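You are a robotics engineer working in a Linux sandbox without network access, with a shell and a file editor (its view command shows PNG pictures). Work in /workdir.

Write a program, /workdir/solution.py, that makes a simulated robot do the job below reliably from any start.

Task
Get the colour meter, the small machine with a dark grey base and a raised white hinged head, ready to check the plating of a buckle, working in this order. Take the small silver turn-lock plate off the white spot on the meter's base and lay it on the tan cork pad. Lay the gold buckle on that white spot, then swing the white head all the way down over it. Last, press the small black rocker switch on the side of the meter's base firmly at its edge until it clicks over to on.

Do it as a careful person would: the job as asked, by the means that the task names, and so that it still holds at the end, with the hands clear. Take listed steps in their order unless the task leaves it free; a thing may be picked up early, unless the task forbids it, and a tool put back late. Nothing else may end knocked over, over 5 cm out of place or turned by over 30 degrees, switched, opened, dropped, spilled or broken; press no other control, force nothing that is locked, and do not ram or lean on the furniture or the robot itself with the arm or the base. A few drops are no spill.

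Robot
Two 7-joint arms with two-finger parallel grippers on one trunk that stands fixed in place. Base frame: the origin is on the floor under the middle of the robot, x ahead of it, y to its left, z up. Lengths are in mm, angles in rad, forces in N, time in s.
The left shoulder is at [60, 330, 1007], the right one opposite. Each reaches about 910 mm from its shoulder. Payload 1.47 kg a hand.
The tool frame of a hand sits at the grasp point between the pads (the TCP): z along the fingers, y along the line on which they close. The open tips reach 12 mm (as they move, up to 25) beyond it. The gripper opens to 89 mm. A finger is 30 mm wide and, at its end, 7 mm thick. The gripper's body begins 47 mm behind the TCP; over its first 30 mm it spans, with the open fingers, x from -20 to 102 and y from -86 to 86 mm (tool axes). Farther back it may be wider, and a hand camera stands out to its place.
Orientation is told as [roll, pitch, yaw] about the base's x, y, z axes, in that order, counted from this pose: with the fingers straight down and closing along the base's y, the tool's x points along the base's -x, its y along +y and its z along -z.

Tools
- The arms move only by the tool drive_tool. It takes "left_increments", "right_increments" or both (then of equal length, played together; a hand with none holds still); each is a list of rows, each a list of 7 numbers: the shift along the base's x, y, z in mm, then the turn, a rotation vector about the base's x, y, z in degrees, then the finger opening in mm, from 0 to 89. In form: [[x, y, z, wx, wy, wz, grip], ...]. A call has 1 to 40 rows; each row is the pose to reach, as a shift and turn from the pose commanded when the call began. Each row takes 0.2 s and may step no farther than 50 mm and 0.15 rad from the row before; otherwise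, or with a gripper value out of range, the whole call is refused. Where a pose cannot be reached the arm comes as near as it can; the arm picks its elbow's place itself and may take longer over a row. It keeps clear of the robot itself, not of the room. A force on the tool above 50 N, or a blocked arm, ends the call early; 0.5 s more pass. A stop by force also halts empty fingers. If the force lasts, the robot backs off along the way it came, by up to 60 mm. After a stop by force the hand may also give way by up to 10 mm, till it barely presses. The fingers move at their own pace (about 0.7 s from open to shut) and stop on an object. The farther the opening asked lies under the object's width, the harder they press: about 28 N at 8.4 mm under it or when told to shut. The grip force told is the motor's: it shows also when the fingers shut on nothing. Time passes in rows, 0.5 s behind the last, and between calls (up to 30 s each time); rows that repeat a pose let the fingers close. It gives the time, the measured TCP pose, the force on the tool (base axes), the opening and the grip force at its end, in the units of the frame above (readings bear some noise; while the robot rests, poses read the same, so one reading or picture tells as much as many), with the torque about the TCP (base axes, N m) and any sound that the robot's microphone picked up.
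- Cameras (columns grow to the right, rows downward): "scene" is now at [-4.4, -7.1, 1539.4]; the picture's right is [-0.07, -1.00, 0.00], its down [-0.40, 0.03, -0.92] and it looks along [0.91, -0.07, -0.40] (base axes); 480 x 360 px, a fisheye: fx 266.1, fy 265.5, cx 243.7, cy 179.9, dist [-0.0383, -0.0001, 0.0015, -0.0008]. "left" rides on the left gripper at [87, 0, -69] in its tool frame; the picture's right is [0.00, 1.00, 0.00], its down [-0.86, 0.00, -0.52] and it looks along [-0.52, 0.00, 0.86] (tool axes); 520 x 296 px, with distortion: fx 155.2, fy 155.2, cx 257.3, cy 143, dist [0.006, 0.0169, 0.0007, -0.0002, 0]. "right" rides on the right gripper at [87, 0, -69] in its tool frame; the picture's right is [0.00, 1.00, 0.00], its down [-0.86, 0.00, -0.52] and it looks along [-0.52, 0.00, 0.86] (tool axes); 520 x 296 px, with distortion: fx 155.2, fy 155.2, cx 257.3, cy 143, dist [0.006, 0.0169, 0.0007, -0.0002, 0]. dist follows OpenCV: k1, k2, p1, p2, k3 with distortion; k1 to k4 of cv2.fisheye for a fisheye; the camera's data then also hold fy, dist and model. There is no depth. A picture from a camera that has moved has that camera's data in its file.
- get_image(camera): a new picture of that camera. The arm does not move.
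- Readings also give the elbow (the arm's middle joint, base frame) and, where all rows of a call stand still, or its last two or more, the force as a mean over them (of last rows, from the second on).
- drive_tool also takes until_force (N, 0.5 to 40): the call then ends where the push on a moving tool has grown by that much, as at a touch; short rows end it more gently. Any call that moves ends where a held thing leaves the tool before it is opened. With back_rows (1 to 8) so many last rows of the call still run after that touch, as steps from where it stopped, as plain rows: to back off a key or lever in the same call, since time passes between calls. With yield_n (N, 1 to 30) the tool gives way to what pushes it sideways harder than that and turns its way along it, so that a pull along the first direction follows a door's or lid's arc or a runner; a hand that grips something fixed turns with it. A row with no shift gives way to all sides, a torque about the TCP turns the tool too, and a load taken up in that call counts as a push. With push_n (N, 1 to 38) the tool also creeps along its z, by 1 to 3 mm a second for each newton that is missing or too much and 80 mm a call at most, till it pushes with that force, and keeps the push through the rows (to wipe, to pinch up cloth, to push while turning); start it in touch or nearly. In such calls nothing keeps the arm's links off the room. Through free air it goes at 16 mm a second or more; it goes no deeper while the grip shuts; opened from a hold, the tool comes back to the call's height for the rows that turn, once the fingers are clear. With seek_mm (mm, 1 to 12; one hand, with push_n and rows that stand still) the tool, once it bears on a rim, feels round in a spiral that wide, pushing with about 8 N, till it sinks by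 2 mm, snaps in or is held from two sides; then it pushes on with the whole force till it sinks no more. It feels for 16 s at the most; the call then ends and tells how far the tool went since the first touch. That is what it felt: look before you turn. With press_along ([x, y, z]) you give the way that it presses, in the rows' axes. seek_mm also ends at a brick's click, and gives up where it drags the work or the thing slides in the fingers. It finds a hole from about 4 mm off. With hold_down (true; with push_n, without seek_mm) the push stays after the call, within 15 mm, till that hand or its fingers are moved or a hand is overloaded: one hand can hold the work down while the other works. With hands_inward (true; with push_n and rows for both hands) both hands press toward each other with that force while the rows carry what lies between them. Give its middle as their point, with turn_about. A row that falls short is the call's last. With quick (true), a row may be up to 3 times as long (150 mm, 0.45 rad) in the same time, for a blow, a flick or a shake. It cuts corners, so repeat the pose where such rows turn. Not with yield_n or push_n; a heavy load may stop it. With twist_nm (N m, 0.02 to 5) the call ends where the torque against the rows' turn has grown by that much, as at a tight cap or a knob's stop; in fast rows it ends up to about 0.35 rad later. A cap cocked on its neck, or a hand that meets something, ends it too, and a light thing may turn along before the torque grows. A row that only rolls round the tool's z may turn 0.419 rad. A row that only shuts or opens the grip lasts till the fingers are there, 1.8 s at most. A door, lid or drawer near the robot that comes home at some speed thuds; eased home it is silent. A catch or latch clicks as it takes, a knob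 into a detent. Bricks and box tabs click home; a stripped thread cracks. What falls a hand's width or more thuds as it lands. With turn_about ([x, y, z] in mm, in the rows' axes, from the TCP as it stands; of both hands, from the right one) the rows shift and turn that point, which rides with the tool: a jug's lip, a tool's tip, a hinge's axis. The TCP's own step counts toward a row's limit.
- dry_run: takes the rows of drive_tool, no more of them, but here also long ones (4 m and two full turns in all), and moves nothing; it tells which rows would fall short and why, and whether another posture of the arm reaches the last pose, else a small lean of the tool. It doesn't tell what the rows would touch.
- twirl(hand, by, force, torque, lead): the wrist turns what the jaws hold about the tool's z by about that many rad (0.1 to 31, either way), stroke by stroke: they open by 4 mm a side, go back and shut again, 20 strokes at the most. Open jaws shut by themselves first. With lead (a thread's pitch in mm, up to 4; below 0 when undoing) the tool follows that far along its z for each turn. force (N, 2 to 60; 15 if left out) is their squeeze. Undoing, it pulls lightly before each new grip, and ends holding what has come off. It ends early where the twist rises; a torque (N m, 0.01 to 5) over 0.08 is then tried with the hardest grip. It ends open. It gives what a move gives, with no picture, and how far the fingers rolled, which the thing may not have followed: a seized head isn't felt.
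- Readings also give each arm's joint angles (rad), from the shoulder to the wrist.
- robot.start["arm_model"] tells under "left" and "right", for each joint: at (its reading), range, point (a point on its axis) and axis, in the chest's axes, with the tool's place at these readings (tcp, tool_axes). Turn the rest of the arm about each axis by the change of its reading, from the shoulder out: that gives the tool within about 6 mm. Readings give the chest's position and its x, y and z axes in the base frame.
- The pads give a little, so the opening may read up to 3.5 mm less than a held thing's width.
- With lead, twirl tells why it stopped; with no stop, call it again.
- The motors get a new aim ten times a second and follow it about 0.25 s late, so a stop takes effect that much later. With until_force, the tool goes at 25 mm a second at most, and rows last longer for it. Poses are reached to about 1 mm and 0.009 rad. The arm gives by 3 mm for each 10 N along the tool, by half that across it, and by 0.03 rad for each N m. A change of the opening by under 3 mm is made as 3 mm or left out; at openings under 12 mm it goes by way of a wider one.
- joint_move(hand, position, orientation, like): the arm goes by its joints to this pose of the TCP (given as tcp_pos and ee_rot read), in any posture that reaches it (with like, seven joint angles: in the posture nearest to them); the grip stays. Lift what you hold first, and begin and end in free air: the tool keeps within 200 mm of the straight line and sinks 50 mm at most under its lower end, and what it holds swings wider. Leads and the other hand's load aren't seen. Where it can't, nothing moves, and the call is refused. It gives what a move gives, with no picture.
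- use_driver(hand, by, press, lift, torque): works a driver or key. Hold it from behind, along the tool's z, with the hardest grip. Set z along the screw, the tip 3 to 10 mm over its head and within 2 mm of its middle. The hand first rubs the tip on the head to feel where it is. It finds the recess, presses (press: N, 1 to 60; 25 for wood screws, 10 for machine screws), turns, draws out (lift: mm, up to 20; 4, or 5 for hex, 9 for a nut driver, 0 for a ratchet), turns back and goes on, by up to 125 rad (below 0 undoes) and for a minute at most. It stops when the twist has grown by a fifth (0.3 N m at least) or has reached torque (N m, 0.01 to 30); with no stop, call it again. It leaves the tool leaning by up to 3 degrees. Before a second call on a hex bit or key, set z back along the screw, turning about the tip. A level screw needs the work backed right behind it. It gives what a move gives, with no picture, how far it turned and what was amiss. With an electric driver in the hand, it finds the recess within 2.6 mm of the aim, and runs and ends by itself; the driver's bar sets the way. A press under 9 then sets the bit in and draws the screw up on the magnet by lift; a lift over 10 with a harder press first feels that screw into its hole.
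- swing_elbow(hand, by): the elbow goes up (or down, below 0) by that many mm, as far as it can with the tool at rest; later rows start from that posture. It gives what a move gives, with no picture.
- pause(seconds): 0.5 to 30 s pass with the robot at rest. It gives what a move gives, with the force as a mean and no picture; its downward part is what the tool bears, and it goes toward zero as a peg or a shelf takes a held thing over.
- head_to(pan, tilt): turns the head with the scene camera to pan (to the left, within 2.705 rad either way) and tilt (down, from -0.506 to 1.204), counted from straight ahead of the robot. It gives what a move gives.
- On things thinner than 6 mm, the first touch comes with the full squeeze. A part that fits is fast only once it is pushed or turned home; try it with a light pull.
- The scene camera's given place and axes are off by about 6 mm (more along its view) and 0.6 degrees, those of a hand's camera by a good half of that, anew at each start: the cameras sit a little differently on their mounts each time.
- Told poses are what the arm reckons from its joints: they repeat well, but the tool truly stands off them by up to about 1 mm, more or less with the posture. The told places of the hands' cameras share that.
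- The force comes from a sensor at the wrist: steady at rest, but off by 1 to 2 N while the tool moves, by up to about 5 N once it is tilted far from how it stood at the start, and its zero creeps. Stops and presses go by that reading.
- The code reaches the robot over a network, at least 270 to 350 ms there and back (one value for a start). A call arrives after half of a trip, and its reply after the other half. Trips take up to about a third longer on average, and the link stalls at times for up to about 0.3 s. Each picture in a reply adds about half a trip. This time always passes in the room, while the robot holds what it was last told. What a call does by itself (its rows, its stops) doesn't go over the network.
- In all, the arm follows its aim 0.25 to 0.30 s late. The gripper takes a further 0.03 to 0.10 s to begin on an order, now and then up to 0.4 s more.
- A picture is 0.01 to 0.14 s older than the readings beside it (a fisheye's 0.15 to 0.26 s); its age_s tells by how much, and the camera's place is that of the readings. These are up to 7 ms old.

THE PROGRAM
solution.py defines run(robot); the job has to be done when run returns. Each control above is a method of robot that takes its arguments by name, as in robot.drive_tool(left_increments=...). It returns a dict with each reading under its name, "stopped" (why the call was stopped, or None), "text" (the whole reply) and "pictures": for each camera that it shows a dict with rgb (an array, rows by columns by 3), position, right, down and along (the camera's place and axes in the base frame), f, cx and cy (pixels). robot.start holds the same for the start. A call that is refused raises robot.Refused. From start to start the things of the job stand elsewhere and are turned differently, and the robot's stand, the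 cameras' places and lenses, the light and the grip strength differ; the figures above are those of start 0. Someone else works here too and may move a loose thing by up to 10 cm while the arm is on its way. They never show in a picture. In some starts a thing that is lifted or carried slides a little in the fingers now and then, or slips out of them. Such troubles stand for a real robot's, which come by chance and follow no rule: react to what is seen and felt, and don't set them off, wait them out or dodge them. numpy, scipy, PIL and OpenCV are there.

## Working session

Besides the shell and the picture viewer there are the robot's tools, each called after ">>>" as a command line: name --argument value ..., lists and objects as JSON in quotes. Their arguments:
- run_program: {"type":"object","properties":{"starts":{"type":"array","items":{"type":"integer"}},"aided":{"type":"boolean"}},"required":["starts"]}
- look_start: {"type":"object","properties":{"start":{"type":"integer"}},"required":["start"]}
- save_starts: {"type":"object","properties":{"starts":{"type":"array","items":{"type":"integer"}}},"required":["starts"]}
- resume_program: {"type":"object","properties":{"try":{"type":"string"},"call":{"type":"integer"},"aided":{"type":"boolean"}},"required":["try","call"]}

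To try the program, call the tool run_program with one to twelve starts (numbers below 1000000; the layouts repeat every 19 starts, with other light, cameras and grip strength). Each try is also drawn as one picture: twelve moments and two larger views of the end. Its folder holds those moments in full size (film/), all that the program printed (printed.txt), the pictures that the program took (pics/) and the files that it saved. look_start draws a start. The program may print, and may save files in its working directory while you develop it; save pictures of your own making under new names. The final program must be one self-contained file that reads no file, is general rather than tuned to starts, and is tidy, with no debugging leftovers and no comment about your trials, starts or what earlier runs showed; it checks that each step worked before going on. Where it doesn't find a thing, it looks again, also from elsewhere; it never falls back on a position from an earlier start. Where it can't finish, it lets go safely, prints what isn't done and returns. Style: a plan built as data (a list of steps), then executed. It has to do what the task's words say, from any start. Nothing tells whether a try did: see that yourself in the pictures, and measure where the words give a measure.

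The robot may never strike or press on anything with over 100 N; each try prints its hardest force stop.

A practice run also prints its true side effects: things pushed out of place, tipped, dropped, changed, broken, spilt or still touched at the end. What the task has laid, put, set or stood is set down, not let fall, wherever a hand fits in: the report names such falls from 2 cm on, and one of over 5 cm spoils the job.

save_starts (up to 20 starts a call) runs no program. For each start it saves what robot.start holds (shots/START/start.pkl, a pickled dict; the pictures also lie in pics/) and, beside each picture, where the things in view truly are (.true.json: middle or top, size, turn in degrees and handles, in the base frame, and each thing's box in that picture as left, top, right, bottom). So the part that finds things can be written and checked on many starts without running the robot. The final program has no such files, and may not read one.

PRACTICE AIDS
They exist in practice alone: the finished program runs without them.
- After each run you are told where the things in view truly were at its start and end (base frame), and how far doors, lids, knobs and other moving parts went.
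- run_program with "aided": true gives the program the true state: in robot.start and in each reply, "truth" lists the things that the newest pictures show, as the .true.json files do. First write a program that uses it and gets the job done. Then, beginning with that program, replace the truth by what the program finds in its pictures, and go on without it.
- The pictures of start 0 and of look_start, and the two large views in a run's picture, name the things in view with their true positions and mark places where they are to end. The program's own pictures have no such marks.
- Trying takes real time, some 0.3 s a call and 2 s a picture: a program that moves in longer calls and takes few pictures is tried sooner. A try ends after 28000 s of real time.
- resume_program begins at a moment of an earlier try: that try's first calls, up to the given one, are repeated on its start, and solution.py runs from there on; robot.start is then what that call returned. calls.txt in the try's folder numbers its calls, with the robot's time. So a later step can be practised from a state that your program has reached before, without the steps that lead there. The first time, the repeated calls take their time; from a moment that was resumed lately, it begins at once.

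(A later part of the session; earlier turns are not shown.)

View /workdir/pics/z.png

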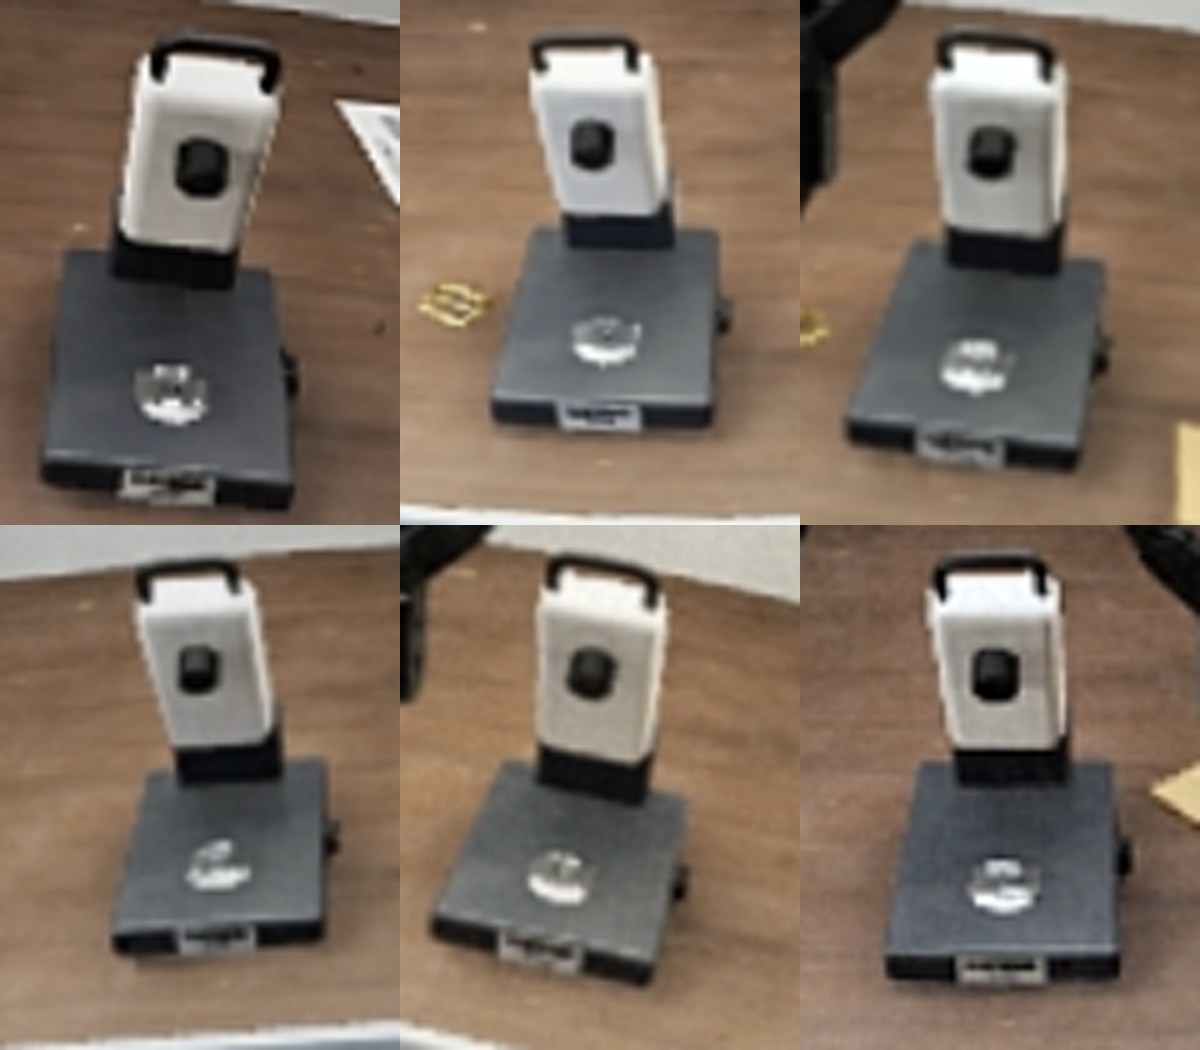

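```bash
mkdir -p /workdir/dev; cd /workdir/dev; cat > kin.py <<'EOF'
import numpy as np, pickle
from scipy.spatial.transform import Rotation as Rot
from scipy.optimize import least_squares
DOWN=np.diag([-1.,1,-1])
def rv(a,ang): return Rot.from_rotvec(np.array(a,float)*ang).as_matrix()
class Arm:
    def __init__(s,start,side):
        m=start['arm_model'][side]
        s.at=np.array(m['at']); s.rng=np.array(m['range']); s.pt=np.array(m['point']); s.ax=np.array(m['axis']); s.ax/=np.linalg.norm(s.ax,axis=1)[:,None]
        s.tcp=np.array(m['tcp']); s.R=np.array(m['tool_axes']).T
        s.c=np.array(start['chest position'])
    def fk(s,q,full=False):
        R=np.eye(3); t=np.zeros(3); P=[];A=[]
        for i in range(7):
            P.append(R@s.pt[i]+t+s.c); A.append(R@s.ax[i])
            Ri=rv(s.ax[i],q[i]-s.at[i]); t=t+R@(s.pt[i]-Ri@s.pt[i]); R=R@Ri
        p=R@s.tcp+t+s.c; Rt=R@s.R
        return (p,Rt,np.array(P),np.array(A)) if full else (p,Rt)
    def ik(s,p,R,q0,n=100):
        q=np.array(q0,float)
        for _ in range(n):
            pp,RR,P,A=s.fk(q,True)
            e=np.r_[(p-pp)/300,Rot.from_matrix(R@RR.T).as_rotvec()]
            if np.linalg.norm(e)<1e-4: break
            J=np.vstack([np.cross(A,pp-P).T/300,A.T])
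            d=J.T@np.linalg.solve(J@J.T+1e-3*np.eye(6),e)
            d*=min(1,0.3/np.abs(d).max())
            q=np.clip(q+d,s.rng[:,0]+.03,s.rng[:,1]-.03)
        return q,np.linalg.norm(e[:3])*300,np.linalg.norm(e[3:])
def pose(az,tilt,roll):
    "fingers lean by tilt toward azimuth az, rolled about own axis"
    return rv([0,0,1],np.radians(az))@rv([0,1,0],-np.radians(tilt))@DOWN@rv([0,0,1],np.radians(roll))
def load(i): return pickle.load(open(f'/workdir/shots/{i}/start.pkl','rb'))
EOF
python3 -c "
from kin import *
np.set_printoptions(precision=2,suppress=True)
for i in range(19):
    d=load(i); print(i,d['left_joint angles'],d['right_joint angles'],d['left_elbow'],d['right_elbow'])
d=load(0)
for side in ['left','right']:
    a=Arm(d,side)
    print(side, a.fk(np.zeros(7),True))
    for tgt in [(735,100,1035),(735,50,1035),(585,-50,1035),(685,0,1035),(872,-211,1020),(750,217,1010),(565,587,1010)]:
        for az in [0,30,-30]:
          s=''
          for tilt in [0,10,20,30,40,50,60]:
            q0=a.at.copy(); q0[6]=0.7
            q,e,er=a.ik(np.array(tgt),pose(az,tilt,180),q0)
            s+=' %d:%4.0f(%.1f)'%(tilt,e,q[3])
          print(tgt,az,s)
"
```

```text
0 [0.538, -0.024, 0.173, 0.827, 0.007, 2.337, -2.424] [0.845, 0.024, -0.113, 0.764, 0.003, 2.351, -2.405] [94.1, 299.0, 1301.0] [104.1, -290.0, 1299.1]
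1 [0.559, 0.037, 0.195, 0.749, -0.01, 2.356, -2.395] [0.585, -0.072, 0.101, 0.885, 0.012, 2.328, -2.445] [107.0, 288.0, 1297.9] [83.1, -307.9, 1302.9]
2 [0.576, -0.003, 0.15, 0.799, 0.0, 2.344, -2.414] [0.531, -0.044, 0.169, 0.852, 0.01, 2.334, -2.436] [99.1, 295.8, 1300.0] [89.0, -302.8, 1302.2]
3 [0.752, -0.075, -0.044, 0.888, -0.005, 2.327, -2.436] [0.815, -0.014, -0.086, 0.815, -0.003, 2.34, -2.416] [84.0, 311.0, 1302.9] [96.0, -298.0, 1301.1]
4 [0.812, -0.234, -0.112, 1.049, -0.035, 2.325, -2.463] [1.4, -0.84, -0.565, 1.705, -0.49, 2.133, -2.419] [53.0, 346.0, 1304.0] [56.0, -519.9, 1235.9]
5 [0.602, -0.148, 0.052, 0.969, 0.009, 2.321, -2.48] [0.623, 0.094, 0.168, 0.67, -0.023, 2.377, -2.368] [66.0, 322.9, 1305.1] [118.8, -277.0, 1294.0]
6 [0.611, -0.126, 0.056, 0.941, 0.01, 2.323, -2.47] [-0.899, -0.654, 0.443, 1.738, 0.291, 1.991, 2.728] [71.2, 319.0, 1304.0] [-10.0, -205.9, 1267.9]
7 [0.965, -0.187, -0.215, 1.002, -0.054, 2.323, -2.423] [1.4, -0.84, -0.565, 1.705, -0.49, 2.133, -2.419] [67.1, 340.0, 1304.1] [55.9, -520.0, 1236.1]
8 [0.983, -0.234, -0.222, 1.044, -0.072, 2.327, -2.421] [-0.897, -0.653, 0.445, 1.74, 0.291, 1.991, 2.728] [58.9, 352.2, 1304.1] [-10.0, -205.9, 1268.1]
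9 [0.59, -0.033, 0.119, 0.838, 0.005, 2.337, -2.429] [0.527, -0.002, 0.201, 0.799, 0.002, 2.342, -2.412] [92.0, 301.1, 1302.0] [99.1, -295.1, 1300.2]
10 [0.567, -0.141, 0.082, 0.956, 0.016, 2.321, -2.482] [0.642, 0.227, 0.255, 0.471, -0.087, 2.447, -2.313] [67.0, 321.0, 1304.1] [144.0, -250.1, 1281.1]
11 [0.7, 0.063, 0.056, 0.714, -0.005, 2.367, -2.391] [0.84, -0.066, -0.115, 0.876, -0.012, 2.328, -2.424] [112.1, 282.0, 1295.8] [86.1, -310.0, 1303.0]
12 [0.855, -0.152, -0.138, 0.967, -0.028, 2.325, -2.442] [0.593, -0.117, 0.073, 0.934, 0.012, 2.325, -2.468] [70.0, 328.9, 1304.1] [73.1, -316.8, 1303.8]
13 [0.698, -0.164, -0.023, 0.984, -0.005, 2.321, -2.471] [1.4, -0.838, -0.565, 1.705, -0.49, 2.133, -2.419] [64.0, 328.1, 1305.1] [55.9, -519.9, 1236.1]
14 [0.653, -0.161, 0.01, 0.979, 0.002, 2.323, -2.477] [1.4, -0.838, -0.564, 1.703, -0.489, 2.135, -2.419] [64.0, 327.2, 1305.0] [56.0, -520.0, 1236.0]
15 [0.553, -0.122, 0.101, 0.939, 0.017, 2.323, -2.475] [0.763, 0.122, 0.002, 0.628, 0.0, 2.389, -2.379] [71.0, 317.1, 1304.0] [124.1, -268.8, 1291.0]
16 [0.524, -0.051, 0.168, 0.857, 0.012, 2.334, -2.442] [0.606, -0.098, 0.073, 0.913, 0.01, 2.327, -2.456] [87.1, 303.9, 1301.8] [77.1, -312.8, 1304.1]
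17 [0.571, 0.028, 0.18, 0.761, -0.009, 2.353, -2.398] [0.529, -0.035, 0.176, 0.841, 0.009, 2.335, -2.431] [105.0, 290.0, 1298.0] [90.9, -301.0, 1302.1]
18 [0.651, -0.169, 0.009, 0.991, 0.002, 2.32, -2.482] [0.771, 0.084, -0.017, 0.686, 0.002, 2.374, -2.389] [62.1, 327.9, 1305.0] [116.1, -277.0, 1295.1]
left (array([ -41.07,  330.03, 1889.08]), array([[-1., -0., -0.],
       [ 0., -1.,  0.],
       [-0.,  0.,  1.]]), array([[  59.9 ,  330.  , 1006.8 ],
       [  59.9 ,  330.  , 1006.8 ],
       [  59.94,  330.  , 1299.79],
       [ 112.36,  329.96, 1299.81],
       [  34.9 ,  330.06, 1642.32],
       [  34.9 ,  330.06, 1642.32],
       [ -41.06,  330.03, 1739.28]]), array([[ 0.,  0., -1.],
       [ 0.,  1.,  0.],
       [ 0.,  0., -1.],
       [ 0.,  1.,  0.],
       [-0.,  0., -1.],
       [ 0.,  1., -0.],
       [ 0., -0., -1.]]))
(735, 100, 1035) 0  0:  41(0.3) 10:   2(0.4) 20:   0(1.1) 30:   0(1.4) 40:   0(1.6) 50:   0(1.7) 60:   0(1.7)
(735, 100, 1035) 30  0:  41(0.3) 10:  15(0.6) 20:   0(0.8) 30:   0(1.1) 40:   0(1.3) 50:   0(1.4) 60:   0(1.5)
(735, 100, 1035) -30  0:  42(0.3) 10:   1(0.4) 20:   0(1.1) 30:   0(1.4) 40:   0(1.6) 50:   0(1.8) 60:   0(1.7)
(735, 50, 1035) 0  0:  56(0.2) 10:  20(0.5) 20:   0(0.9) 30:   0(1.3) 40:   0(1.5) 50:   0(1.6) 60:   0(1.6)
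(735, 50, 1035) 30  0:  56(0.2) 10:  32(0.5) 20:   8(0.3) 30:   0(0.9) 40:   0(1.1) 50:   0(1.2) 60:   0(1.3)
(735, 50, 1035) -30  0:  56(0.2) 10:  16(0.6) 20:   0(1.0) 30:   0(1.3) 40:   0(1.6) 50:   0(1.7) 60:   0(1.8)
(585, -50, 1035) 0  0:   0(0.8) 10:   0(1.2) 20:   0(1.4) 30:   0(1.6) 40:   0(1.8) 50:   0(1.8) 60:   0(1.9)
(585, -50, 1035) 30  0:   0(0.8) 10:   0(1.0) 20:   0(1.2) 30:   0(1.3) 40:   0(1.4) 50:   0(1.5) 60:   0(1.5)
(585, -50, 1035) -30  0:   0(0.8) 10:   0(1.3) 20:   0(1.5) 30:   0(1.8) 40:   0(1.9) 50:   0(2.1) 60:   0(1.9)
(685, 0, 1035) 0  0:  37(0.3) 10:   0(0.5) 20:   0(1.1) 30:   0(1.4) 40:   0(1.6) 50:   0(1.7) 60:   0(1.7)
(685, 0, 1035) 30  0:  37(0.3) 10:  16(0.5) 20:   0(0.7) 30:   0(1.0) 40:   0(1.2) 50:   0(1.3) 60:   0(1.4)
(685, 0, 1035) -30  0:  37(0.3) 10:   0(0.7) 20:   0(1.2) 30:   0(1.5) 40:   0(1.7) 50:   0(1.9) 60:   0(2.0)
(872, -211, 1020) 0  0: 248(0.2) 10: 224(0.3) 20: 163(0.4) 30: 162(0.6) 40: 143(0.3) 50: 123(0.5) 60: 106(0.2)
(872, -211, 1020) 30  0: 248(0.2) 10: 239(0.3) 20: 217(0.3) 30: 204(0.5) 40: 195(0.6) 50: 180(0.2) 60: 173(0.4)
(872, -211, 1020) -30  0: 248(0.2) 10: 216(0.3) 20: 182(0.5) 30: 138(0.1) 40: 120(0.5) 50:  97(0.3) 60:  78(0.7)
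(750, 217, 1010) 0  0:  20(0.6) 10:   0(0.9) 20:   0(1.3) 30:   0(1.6) 40:   0(1.8) 50:   0(1.9) 60:   0(1.7)
(750, 217, 1010) 30  0:  20(0.6) 10:   0(0.8) 20:   0(1.2) 30:   0(1.4) 40:   0(1.5) 50:   0(1.6) 60:   0(1.7)
(750, 217, 1010) -30  0:  20(0.6) 10:   0(0.9) 20:   0(1.3) 30:   0(1.5) 40:   0(1.7) 50:   0(1.8) 60:   0(1.8)
(565, 587, 1010) 0  0:   0(1.5) 10:   0(1.7) 20:   0(1.9) 30:   0(2.1) 40:   0(2.2) 50:   0(2.3) 60:   0(2.4)
(565, 587, 1010) 30  0:   0(1.5) 10:   0(1.8) 20:   0(2.0) 30:   0(2.1) 40:   0(2.3) 50:   0(2.3) 60:   0(2.5)
(565, 587, 1010) -30  0:   0(1.5) 10:   0(1.6) 20:   0(1.7) 30:   0(1.9) 40:   0(2.0) 50:   0(2.1) 60:   0(2.1)
right (array([ -40.92, -330.09, 1889.11]), array([[-1.,  0., -0.],
       [-0., -1., -0.],
       [-0., -0.,  1.]]), array([[  59.9 , -330.  , 1006.8 ],
       [  59.9 , -330.  , 1006.8 ],
       [  59.89, -329.98, 1299.78],
       [ 112.38, -330.02, 1299.82],
       [  34.99, -330.02, 1642.35],
       [  34.99, -330.02, 1642.35],
       [ -40.93, -330.03, 1739.31]]), array([[ 0.,  0.,  1.],
       [-0.,  1.,  0.],
       [ 0.,  0.,  1.],
       [-0.,  1., -0.],
       [ 0., -0.,  1.],
       [-0.,  1.,  0.],
       [-0., -0.,  1.]]))
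(735, 100, 1035) 0  0: 111(0.5) 10:  69(0.1) 20:  48(0.5) 30:  14(0.1) 40:   0(0.8) 50:   0(1.1) 60:   0(1.2)
(735, 100, 1035) 30  0: 111(0.5) 10:  70(0.2) 20:  35(0.5) 30:   0(0.6) 40:   0(1.1) 50:   0(1.4) 60:   0(1.5)
(735, 100, 1035) -30  0: 111(0.5) 10:  84(0.7) 20:  77(0.2) 30:  57(0.4) 40:  44(0.6) 50:  32(0.2) 60:  20(0.5)
(735, 50, 1035) 0  0:  87(0.6) 10:  57(0.2) 20:  23(0.6) 30:   0(0.8) 40:   0(1.1) 50:   0(1.3) 60:   0(1.4)
(735, 50, 1035) 30  0:  87(0.6) 10:  52(0.3) 20:  11(0.7) 30:   0(1.0) 40:   0(1.3) 50:   0(1.5) 60:   0(1.6)
(735, 50, 1035) -30  0:  87(0.6) 10:  69(0.2) 20:  48(0.4) 30:  33(0.6) 40:  15(0.2) 50:   0(0.5) 60:   0(0.8)
(585, -50, 1035) 0  0:   0(1.3) 10:   0(1.5) 20:   0(1.7) 30:   0(1.9) 40:   0(2.0) 50:   0(2.1) 60:   0(2.1)
(585, -50, 1035) 30  0:   0(1.3) 10:   0(1.6) 20:   0(1.8) 30:   0(2.0) 40:   0(2.2) 50:   0(2.3) 60:   0(2.4)
(585, -50, 1035) -30  0:   0(1.3) 10:   0(1.4) 20:   0(1.6) 30:   0(1.7) 40:   0(1.8) 50:   0(1.8) 60:   0(1.9)
(685, 0, 1035) 0  0:  37(0.3) 10:   0(0.5) 20:   0(1.1) 30:   0(1.4) 40:   0(1.6) 50:   0(1.7) 60:   0(1.7)
(685, 0, 1035) 30  0:  37(0.3) 10:   0(0.7) 20:   0(1.2) 30:   0(1.5) 40:   0(1.7) 50:   0(1.8) 60:   0(2.0)
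(685, 0, 1035) -30  0:  37(0.3) 10:  16(0.5) 20:   0(0.7) 30:   0(1.0) 40:   0(1.2) 50:   0(1.3) 60:   0(1.4)
(872, -211, 1020) 0  0: 122(0.2) 10:  85(0.6) 20:  42(0.1) 30:  14(0.5) 40:   0(0.9) 50:   0(1.2) 60:   0(1.4)
(872, -211, 1020) 30  0: 124(0.2) 10:  87(0.5) 20:  48(0.1) 30:  20(0.5) 40:   0(0.8) 50:   0(1.1) 60:   0(1.2)
(872, -211, 1020) -30  0: 122(0.2) 10:  89(0.4) 20:  64(0.6) 30:  37(0.3) 40:  10(0.6) 50:   0(0.8) 60:   0(1.0)
(750, 217, 1010) 0  0: 163(0.4) 10: 142(0.5) 20: 101(0.1) 30:  86(0.6) 40:  54(0.7) 50:  42(0.3) 60:  21(0.1)
(750, 217, 1010) 30  0: 162(0.4) 10: 133(0.6) 20:  96(0.2) 30:  62(0.6) 40:  33(0.3) 50:   4(0.3) 60:   0(0.8)
(750, 217, 1010) -30  0: 163(0.4) 10: 151(0.4) 20: 143(0.6) 30: 126(0.2) 40: 125(0.3) 50: 115(0.5) 60:  96(0.4)
(565, 587, 1010) 0  0: 274(0.7) 10: 288(0.2) 20: 282(0.3) 30: 246(0.4) 40: 255(0.5) 50: 222(0.7) 60: 234(0.2)
(565, 587, 1010) 30  0: 274(0.7) 10: 280(0.2) 20: 251(0.3) 30: 228(0.5) 40: 176(0.1) 50: 181(0.4) 60: 168(0.6)
(565, 587, 1010) -30  0: 274(0.7) 10: 293(0.1) 20: 315(0.2) 30: 321(0.3) 40: 316(0.3) 50: 264(0.4) 60: 328(0.5)
```

```bash
cd /workdir; cat > dev/lib.py <<'EOF'
import numpy as np, pickle
from scipy.spatial.transform import Rotation as Rot
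DOWN=np.diag([-1.,1,-1])
def rv(a,ang): return Rot.from_rotvec(np.array(a,float)*ang).as_matrix()
def pose(az,tilt,roll=0):
    return rv([0,0,1],np.radians(az))@rv([0,1,0],-np.radians(tilt))@DOWN@rv([0,0,1],np.radians(roll))
def rpy(R): return Rot.from_matrix(R@DOWN).as_euler('xyz').tolist()
def mat(r): return Rot.from_euler('xyz',r).as_matrix()@DOWN
class H:
    def __init__(s,robot):
        s.r=robot; s.last=robot.start; s.g={'left':88,'right':88}; s.n=0
    def truth(s):
        t=s.last.get('truth') or []
        return {x['name']:x for x in t}
    def p(s,h): return np.array(s.last[h+'_tcp_pos'])
    def R(s,h): return mat(s.last[h+'_ee_rot'])
    def rep(s,h,tag=''):
        l=s.last
        print(tag,h,'t',l['time'],l[h+'_tcp_pos'],l[h+'_ee_rot'],'F',l[h+'_ft_force'],'w',l[h+'_width'],l[h+'_gripper_force'],'q',l[h+'_joint angles'],'stop',l['stopped'],l.get('sound',''))
    def jm(s,h,p,R,like=None):
        kw={} if like is None else {'like':list(like)}
        try:
            s.last=s.r.joint_move(hand=h,position=list(map(float,p)),orientation=rpy(R),**kw); s.rep(h,'jm'); return True
        except s.r.Refused as e:
            print('refused',e); return False
    def go(s,h,p,R=None,g=None,step=30,**kw):
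        if g is not None: s.g[h]=g
        d=np.array(p)-s.p(h); w=np.zeros(3) if R is None else Rot.from_matrix(R@s.R(h).T).as_rotvec()
        n=int(max(1,np.ceil(np.linalg.norm(d)/step),np.ceil(np.linalg.norm(w)/.12)))
        rows=[[*(d*k/n),*np.degrees(w*k/n),s.g[h]] for k in range(1,n+1)]
        s.last=s.r.drive_tool(**{h+'_increments':np.array(rows).tolist()},**kw); s.rep(h,'go')
    def shot(s,c,tag):
        r=s.r.get_image(camera=c); pic=r['pictures'][c]
        pickle.dump({'pic':pic,'state':{k:v for k,v in s.last.items() if k!='pictures'},'truth':r.get('truth')},open(f'{tag}.pkl','wb'))
        return pic
EOF
cat > dev/ex1.py <<'EOF'
def run(robot):
    h=H(robot); T=h.truth(); print(T)
    S=np.array(T['colour meter stage']['top']); B=np.array(T['buckle']['centre'])
    h.last=robot.head_to(pan=0,tilt=0.6); print(h.last['text']); print(h.last.keys(), h.last['pictures'].keys())
    h.go('right',[330,-330,1300]); print(h.last['text']); print(h.last['pictures'].keys())
    h.go('left',S+[-80,0,150],pose(-10,0))
    h.shot('left','a1'); h.shot('scene','a1s')
    h.go('left',S+[-40,0,60],pose(-10,15))
    h.shot('left','a2'); h.shot('scene','a2s')
    h.go('left',S+[-80,40,150],pose(-10,0))
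    h.go('left',B+[0,0,150],pose(-10,0))
    h.go('left',B+[30,0,60],pose(20,0))
    h.shot('left','a3')
    h.go('left',B+[0,0,200],pose(20,0))
    h.go('left',[350,330,1300],pose(20,0))
    like=[0.3,0.5,0,1.5,0,1.5,2.0]
    h.go('right',S+[0,-200,200],pose(0,0))
    h.jm('right',S+[20,-160,150],pose(90,10))
    h.shot('right','b1'); h.shot('scene','b1s')
    h.go('right',S+[20,-130,60],pose(90,20))
    h.shot('right','b2')
    h.go('right',S+[20,-110,15],pose(90,20))
    h.shot('right','b3');h.shot('scene','b3s')
    h.go('right',S+[50,-130,120],pose(90,50))
    h.shot('right','b4')
EOF
cat dev/lib.py dev/ex1.py > solution.py
```

```text
(no output)
```

>>> run_program --starts '[1]' --aided true

```text
start 1: the program ran to its end; ended at 44 s after 25 calls; force stops 0; side effects: none; picture: runs/003_start1/film.png
truly, at the start (base frame, mm): turn-lock plate middle [585.0, -50.0, 1033.0], turned -90.0 degrees; cork pad middle [520.0, -382.0, 1004.0], turned 103.0 degrees; buckle middle [683.0, 333.0, 1002.0], turned 75.0 degrees; colour meter stage top [585.0, -50.0, 1025.0], turned -180.0 degrees; colour meter head middle [651.0, -50.0, 1148.0], turned to 64.5 degrees (shut 0.0, open 65.0)
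truly, at the end (base frame, mm): turn-lock plate middle [585.0, -50.0, 1033.0], turned -90.0 degrees; cork pad middle [520.0, -382.0, 1004.0], turned 103.0 degrees; buckle middle [683.0, 333.0, 1002.0], turned 75.0 degrees; colour meter stage top [585.0, -50.0, 1025.0], turned -180.0 degrees; colour meter head middle [651.0, -50.0, 1148.0], turned to 64.5 degrees (shut 0.0, open 65.0); colour meter switch middle [630.0, -126.0, 1012.0], turned to -7.0 degrees (shut -7.0, open 7.0); colour meter middle [625.0, -50.0, 1037.0], turned -90.0 degrees; order sheet middle [970.0, -370.0, 1000.0], its own corners [[892.0, -534.0, 1000.0], [1099.0, -498.0, 1000.0], [1048.0, -206.0, 1000.0], [841.0, -242.0, 1000.0]], 100% lying open
truly, parts that move: colour meter head turns from 0 (shut) to 65 (open) degrees: 64.5 at the start, 64.5 to 64.5 on the way, 64.5 at the end; colour meter switch turns from -7 (shut) to 7 (open) degrees: -7 at the start, -7 to -7 on the way, -7 at the end; counting scale tare key slides from 0 (shut) to 2 (open) mm: -0 at the start, -0 to -0 on the way, -0 at the end; sample key slides from 0 (shut) to 2 (open) mm: -0 at the start, -0 to -0 on the way, -0 at the end; counting scale pan slides from -2 (shut) to 12 (open) mm: 0.5 at the start, 0.5 to 0.5 on the way, 0.5 at the end
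er_force: 0.2
left_joint angles: [0.559, 0.037, 0.195, 0.749, -0.01, 2.356, -2.395]
left_elbow: [107.0, 288.0, 1297.9]
right_tcp_pos: [330.1, -330.3, 1299.6]
right_ee_rot: [0.003, 0.002, -0.001]
right_ft_force: [0.0, 0.1, 0.2]
right_moment: [-0.01, -0.01, -0.01]
right_width: 88.8
right_gripper_force: 0.1
right_joint angles: [0.456, -0.386, -0.264, 1.374, -0.112, 2.14, -2.99]
right_elbow: [9.0, -370.1, 1298.0]
right joints allow a turn about the tool's z of: [6.283, -0.175]
chest position: [0.1, -0.1, 1007.1]
chest axes: [[1.0, 0.0, 0.0], [0.0, 1.0, 0.0], [0.0, 0.0, 1.0]]
head pan, tilt: [-0.002, 0.602]
dict_keys([])
go left t 6.9 [487.2, -36.0, 1189.1] [0.0, -0.002, -0.159] F [-0.5, 0.1, -0.1] w 88.8 0.0 q [0.653, 0.63, 0.173, 0.48, -0.115, 2.035, -2.559] stop None 
go left t 9.8 [544.8, -50.0, 1084.7] [0.0, -0.258, -0.174] F [-0.3, -0.1, -0.2] w 88.8 0.0 q [0.628, 0.305, 0.103, 1.386, -0.175, 1.236, -2.553] stop None 
go left t 13.4 [505.9, -9.5, 1173.4] [0.002, 0.0, -0.173] F [-0.2, -0.1, -0.8] w 88.8 0.0 q [0.586, 0.482, 0.124, 0.784, -0.061, 1.881, -2.637] stop None 
go left t 17.3 [645.5, 261.8, 1157.1] [-0.002, -0.003, -0.178] F [-0.1, -0.2, -0.6] w 88.8 0.0 q [-0.066, 0.766, 0.738, 0.422, -0.546, 2.032, -3.072] stop None 
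go left t 19.5 [711.0, 333.3, 1060.7] [-0.002, -0.002, 0.351] F [0.0, 0.3, -0.4] w 88.8 0.1 q [-0.15, 0.955, 0.717, 0.393, -0.595, 1.871, -2.674] stop None 
go left t 21.4 [706.9, 332.5, 1067.9] [-0.002, 0.0, 0.349] F [-0.1, 0.0, -0.2] w 88.8 0.1 q [-0.152, 0.922, 0.658, 0.426, -0.534, 1.864, -2.677] stop None 
go left t 25.6 [349.7, 330.1, 1300.3] [-0.003, 0.0, 0.351] F [-0.3, -0.1, 0.1] w 88.8 0.0 q [-0.791, -0.37, 0.469, 1.319, 0.199, 2.145, -3.03] stop None 
go right t 28.9 [584.5, -250.0, 1223.1] [0.002, 0.002, -0.001] F [0.0, 0.1, -0.3] w 88.8 0.0 q [0.209, 0.595, -0.199, 0.414, 0.134, 2.14, -3.025] stop None 
jm right t 35.3 [604.5, -210.3, 1175.0] [0.003, -0.171, 1.571] F [-0.2, -0.1, 0.2] w 88.8 0.1 q [0.368, 0.422, -0.386, 0.911, 0.337, 1.824, 1.67] stop None 
go right t 38.1 [605.3, -180.0, 1084.7] [-0.004, -0.351, 1.569] F [-0.1, -0.4, 0.4] w 88.8 0.0 q [0.417, 0.262, -0.353, 1.436, 0.443, 1.44, 1.595] stop None 
go right t 40.0 [605.0, -160.1, 1040.3] [0.0, -0.351, 1.569] F [-0.2, -0.3, 0.2] w 88.8 0.2 q [0.449, 0.267, -0.332, 1.553, 0.45, 1.311, 1.592] stop None 
go right t 42.9 [635.6, -179.9, 1144.9] [0.002, -0.869, 1.576] F [0.2, -0.3, 0.4] w 88.8 0.1 q [0.147, 0.384, -0.297, 1.274, 0.969, 1.635, 1.424] stop None
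```

```bash
cd /workdir; ls runs/003_start1 runs/003_start1/*/; head -50 runs/003_start1/printed.txt | cut -c1-250; cat runs/003_start1/calls.txt | cut -c1-150 | head -8
```

```text
runs/003_start1:
a1.pkl
a1s.pkl
a2.pkl
a2s.pkl
a3.pkl
b1.pkl
b1s.pkl
b2.pkl
b3.pkl
b3s.pkl
b4.pkl
calls.txt
film
film.png
pics
printed.txt
solution.py

runs/003_start1/film/:
00_0s.png
01_7s.png
02_8s.png
03_8s.png
04_11s.png
05_17s.png
06_26s.png
07_35s.png
08_36s.png
09_36s.png
10_41s.png
11_44s.png

runs/003_start1/pics/:
000_left.json
000_left.png
000_right.json
000_right.png
000_scene.json
000_scene.png
005_left.json
005_left.png
006_scene.json
006_scene.png
008_left.json
008_left.png
009_scene.json
009_scene.png
014_left.json
014_left.png
021_right.json
021_right.png
022_scene.json
022_scene.png
024_right.json
024_right.png
026_right.json
026_right.png
027_scene.json
027_scene.png
029_right.json
029_right.png
{'turn-lock plate': {'name': 'turn-lock plate', 'centre': [585.0, -50.0, 1033.0], 'size': [42.0, 28.0, 17.0], 'yaw': -90.0, 'tilt': 0, 'foot_top_z': [1025.0, 1042.0]}, 'cork pad': {'name': 'cork pad', 'centre': [520.0, -382.0, 1004.0], 'size': [120.0
time: 1.3
left_tcp_pos: [300.9, 109.9, 1347.9]
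left_ee_rot: [0.0, 0.0, 0.0]
left_ft_force: [0.0, 0.0, -0.1]
left_moment: [0.0, 0.0, 0.0]
left_width: 88.8
left_gripper_force: 0.1
left_joint angles: [0.559, 0.037, 0.195, 0.749, -0.01, 2.356, -2.395]
left_elbow: [107.0, 288.0, 1297.9]
right_tcp_pos: [291.0, -133.7, 1347.9]
right_ee_rot: [0.002, 0.0, -0.001]
right_ft_force: [0.0, 0.0, 0.0]
right_moment: [0.0, -0.01, 0.0]
right_width: 88.8
right_gripper_force: 0.0
right_joint angles: [0.585, -0.072, 0.101, 0.885, 0.012, 2.328, -2.445]
right_elbow: [83.1, -307.9, 1302.9]
chest position: [0.1, -0.1, 1007.1]
chest axes: [[1.0, 0.0, 0.0], [0.0, 1.0, 0.0], [0.0, 0.0, 1.0]]
head pan, tilt: [-0.002, 0.602]
dict_keys(['stopped', 'text', 'time', 'left_tcp_pos', 'left_ee_rot', 'left_ft_force', 'left_moment', 'left_width', 'left_gripper_force', 'left_joint angles', 'left_elbow', 'right_tcp_pos', 'right_ee_rot', 'right_ft_force', 'right_moment', 'right_widt
go right t 3.6 [330.1, -330.3, 1299.6] [0.003, 0.002, -0.001] F [0.0, 0.1, 0.2] w 88.8 0.1 q [0.456, -0.386, -0.264, 1.374, -0.112, 2.14, -2.99] stop None 
time: 3.6
left_tcp_pos: [300.9, 110.0, 1347.9]
left_ee_rot: [0.0, 0.0, 0.0]
left_ft_force: [-0.1, -0.2, 0.2]
left_moment: [0.04, -0.02, 0.01]
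left_width: 88.8
left_gripper_force: 0.2
left_joint angles: [0.559, 0.037, 0.195, 0.749, -0.01, 2.356, -2.395]
left_elbow: [107.0, 288.0, 1297.9]
right_tcp_pos: [330.1, -330.3, 1299.6]
right_ee_rot: [0.003, 0.002, -0.001]
right_ft_force: [0.0, 0.1, 0.2]
right_moment: [-0.01, -0.01, -0.01]
right_width: 88.8
right_gripper_force: 0.1
right_joint angles: [0.456, -0.386, -0.264, 1.374, -0.112, 2.14, -2.99]
right_elbow: [9.0, -370.1, 1298.0]
right joints allow a turn about the tool's z of: [6.283, -0.175]
chest position: [0.1, -0.1, 1007.1]
chest axes: [[1.0, 0.0, 0.0], [0.0, 1.0, 0.0], [0.0, 0.0, 1.0]]
head pan, tilt: [-0.002, 0.602]
dict_keys([])
go left t 6.9 [487.2, -36.0, 1189.1] [0.0, -0.002, -0.159] F [-0.5, 0.1, -0.1] w 88.8 0.0 q [0.653, 0.63, 0.173, 0.48, -0.115, 2.035, -2.559] stop None 
go left t 9.8 [544.8, -50.0, 1084.7] [0.0, -0.258, -0.174] F [-0.3, -0.1, -0.2] w 88.8 0.0 q [0.628, 0.305, 0.103, 1.386, -0.175, 1.236, -2.553] stop None 
go left t 13.4 [505.9, -9.5, 1173.4] [0.002, 0.0, -0.173] F [-0.2, -0.1, -0.8] w 88.8 0.0 q [0.586, 0.482, 0.124, 0.784, -0.061, 1.881, -2.637] stop None 
go left t 17.3 [645.5, 261.8, 1157.1] [-0.002, -0.003, -0.178] F [-0.1, -0.2, -0.6] w 88.8 0.0 q [-0.066, 0.766, 0.738, 0.422, -0.546, 2.032, -3.072] stop None 
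go left t 19.5 [711.0, 333.3, 1060.7] [-0.002, -0.002, 0.351] F [0.0, 0.3, -0.4] w 88.8 0.1 q [-0.15, 0.955, 0.717, 0.393, -0.595, 1.871, -2.674] stop None 
1 1.3 s head_to
2 3.6 s drive_tool
3 6.9 s drive_tool
4 7.2 s get_image
5 7.7 s get_image
6 9.8 s drive_tool
7 10.2 s get_image
8 10.7 s get_image
```

View /workdir/runs/003_start1/film.png

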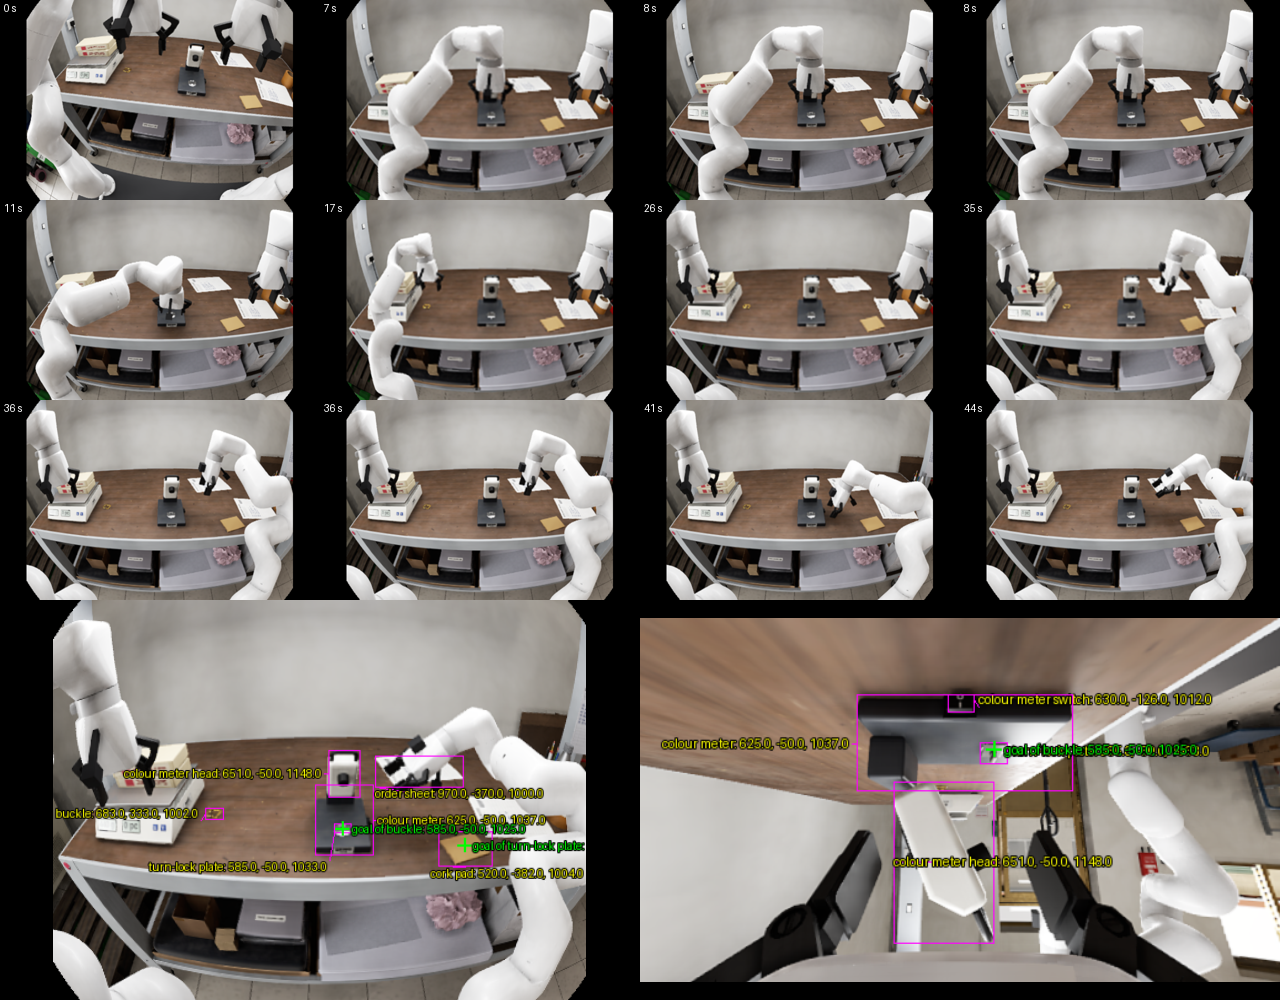

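```bash
cd /workdir; python3 -c "
import cv2,numpy as np
f=lambda n:cv2.resize(cv2.imread(f'runs/003_start1/pics/{n}.png')[::-1,::-1],None,fx=1.8,fy=1.8,interpolation=cv2.INTER_CUBIC)
cv2.imwrite('pics/z.png',np.vstack([np.hstack([f('005_left'),f('008_left')]),np.hstack([f('014_left'),f('024_right')]),np.hstack([f('026_right'),f('029_right')])]))
"; python3 -c "
import pickle
d=pickle.load(open('/workdir/runs/003_start1/b3.pkl','rb'))
for t in d['truth']: print(t)"
```

```text
{'name': 'turn-lock plate', 'centre': [585.0, -50.0, 1033.0], 'size': [42.0, 28.0, 17.0], 'yaw': -90.0, 'tilt': 0, 'foot_top_z': [1025.0, 1042.0]}
{'name': 'cork pad', 'centre': [520.0, -382.0, 1004.0], 'size': [120.0, 90.0, 8.0], 'yaw': 103.0, 'tilt': 0, 'foot_top_z': [1000.0, 1008.0]}
{'name': 'buckle', 'centre': [683.0, 333.0, 1002.0], 'size': [45.0, 37.0, 5.0], 'yaw': 75.0, 'tilt': 0, 'foot_top_z': [1000.0, 1005.0]}
{'name': 'colour meter stage', 'top': [585.0, -50.0, 1025.0], 'size': [100.0, 120.0], 'yaw': -180.0}
{'name': 'colour meter head', 'centre': [651.0, -50.0, 1148.0], 'handles': [[600.0, -50.0, 1236.0]], 'moves': 'turns', 'axis': [0.0, 1.0, 0.0], 'pivot': [690.0, -50.0, 1080.0], 'now': 64.5, 'shut_open': [0.0, 65.0]}
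{'name': 'colour meter switch', 'centre': [630.0, -126.0, 1012.0], 'moves': 'turns', 'axis': [-1.0, 0.0, 0.0], 'pivot': [630.0, -124.0, 1012.0], 'now': -7.0, 'shut_open': [-7.0, 7.0]}
{'name': 'colour meter', 'centre': [625.0, -50.0, 1037.0], 'size': [140.0, 210.0, 75.0], 'yaw': -90.0, 'tilt': 0, 'foot_top_z': [1000.0, 1075.0]}
{'name': 'order sheet', 'centre': [970.0, -370.0, 1000.0], 'corners': [[1099.0, -498.0, 1000.0], [1048.0, -206.0, 1000.0], [841.0, -242.0, 1000.0], [892.0, -534.0, 1000.0]], 'top_z': 1002.0, 'own_corners': [[892.0, -534.0, 1000.0], [1099.0, -498.0, 1000.0], [1048.0, -206.0, 1000.0], [841.0, -242.0, 1000.0]], 'lies_open': 1.0}
```

View /workdir/pics/z.png

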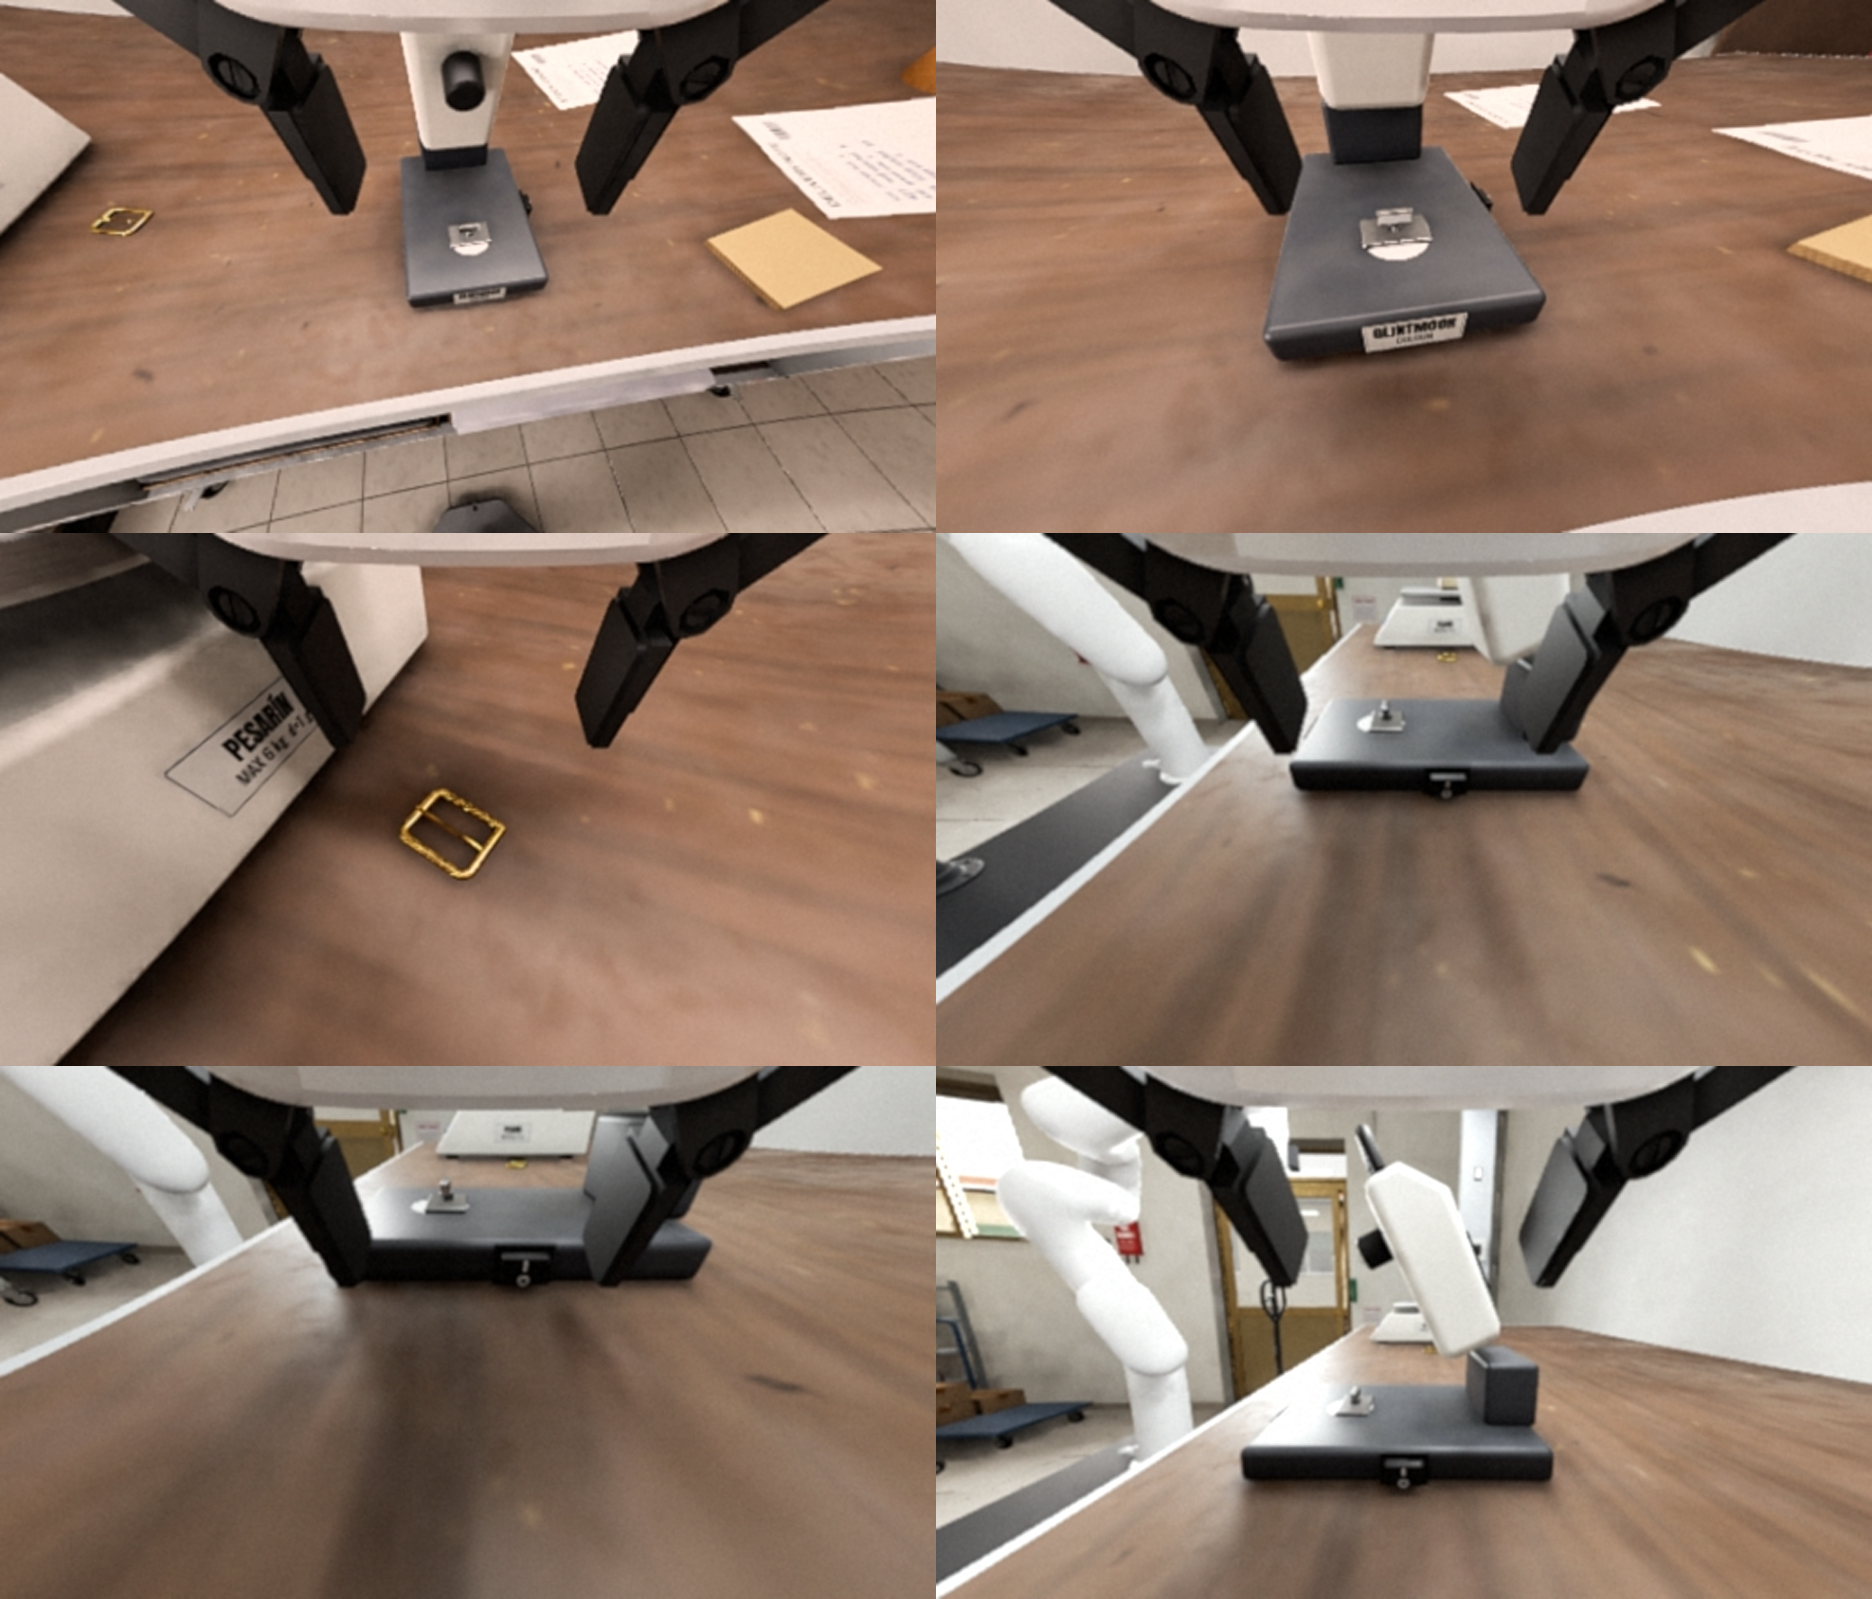

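```bash
cd /workdir; cat > dev/ex2.py <<'EOF'
def run(robot):
    h=H(robot); T=h.truth()
    S=np.array(T['colour meter stage']['top'])
    h.last=robot.head_to(pan=0,tilt=0.0)
    h.go('left',[330,330,1300],pose(25,0))
    # side and front silhouettes, gripper axis level with the scene camera
    h.jm('right',[420,0,1480],pose(90,90),like=[0.3,0.0,0,1.5,1.2,1.5,0.0])
    h.jm('right',[400,70,1540],pose(90,90),like=[0.3,0.0,0,1.5,1.2,1.5,0.0])
    h.shot('scene','g1'); h.shot('right','g1r')
    h.go('right',h.p('right'),g=0); h.go('right',h.p('right'),g=0)
    h.shot('scene','g2'); h.shot('right','g2r')
    h.go('right',h.p('right'),pose(90,90,-90))
    h.shot('scene','g3')
    h.go('right',h.p('right'),g=50); h.go('right',h.p('right'),g=50)
    h.shot('scene','g4')
    h.go('right',h.p('right'),g=88); h.go('right',h.p('right'),g=88)
    h.shot('scene','g5')
    h.go('right',[400,-250,1400])
    h.last=robot.head_to(pan=0.2,tilt=0.7)
    P=np.array([580,180,1060.])
    h.go('left',[500,180,1200],pose(10,10))
    for tilt,gs in [(0,[88,70,55,45,37,20,0]),(15,[55,37]),(25,[55,37,0]),(33,[55,0])]:
        for g in gs:
            h.go('left',P*[1,1,0]+[0,0,1042],pose(10,tilt),g=g); h.go('left',P*[1,1,0]+[0,0,1036],pose(10,tilt))
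            h.go('left',P*[1,1,0]+[0,0,1005],step=2,until_force=3)
            h.last=robot.pause(seconds=0.5); h.rep('left','TOUCH %d %d'%(tilt,g)); print(h.last['left_moment'])
            h.go('left',h.p('left')+[0,0,15])
    print(h.last['text'])
EOF
cat dev/lib.py dev/ex2.py > solution.py
```

```text
(no output)
```

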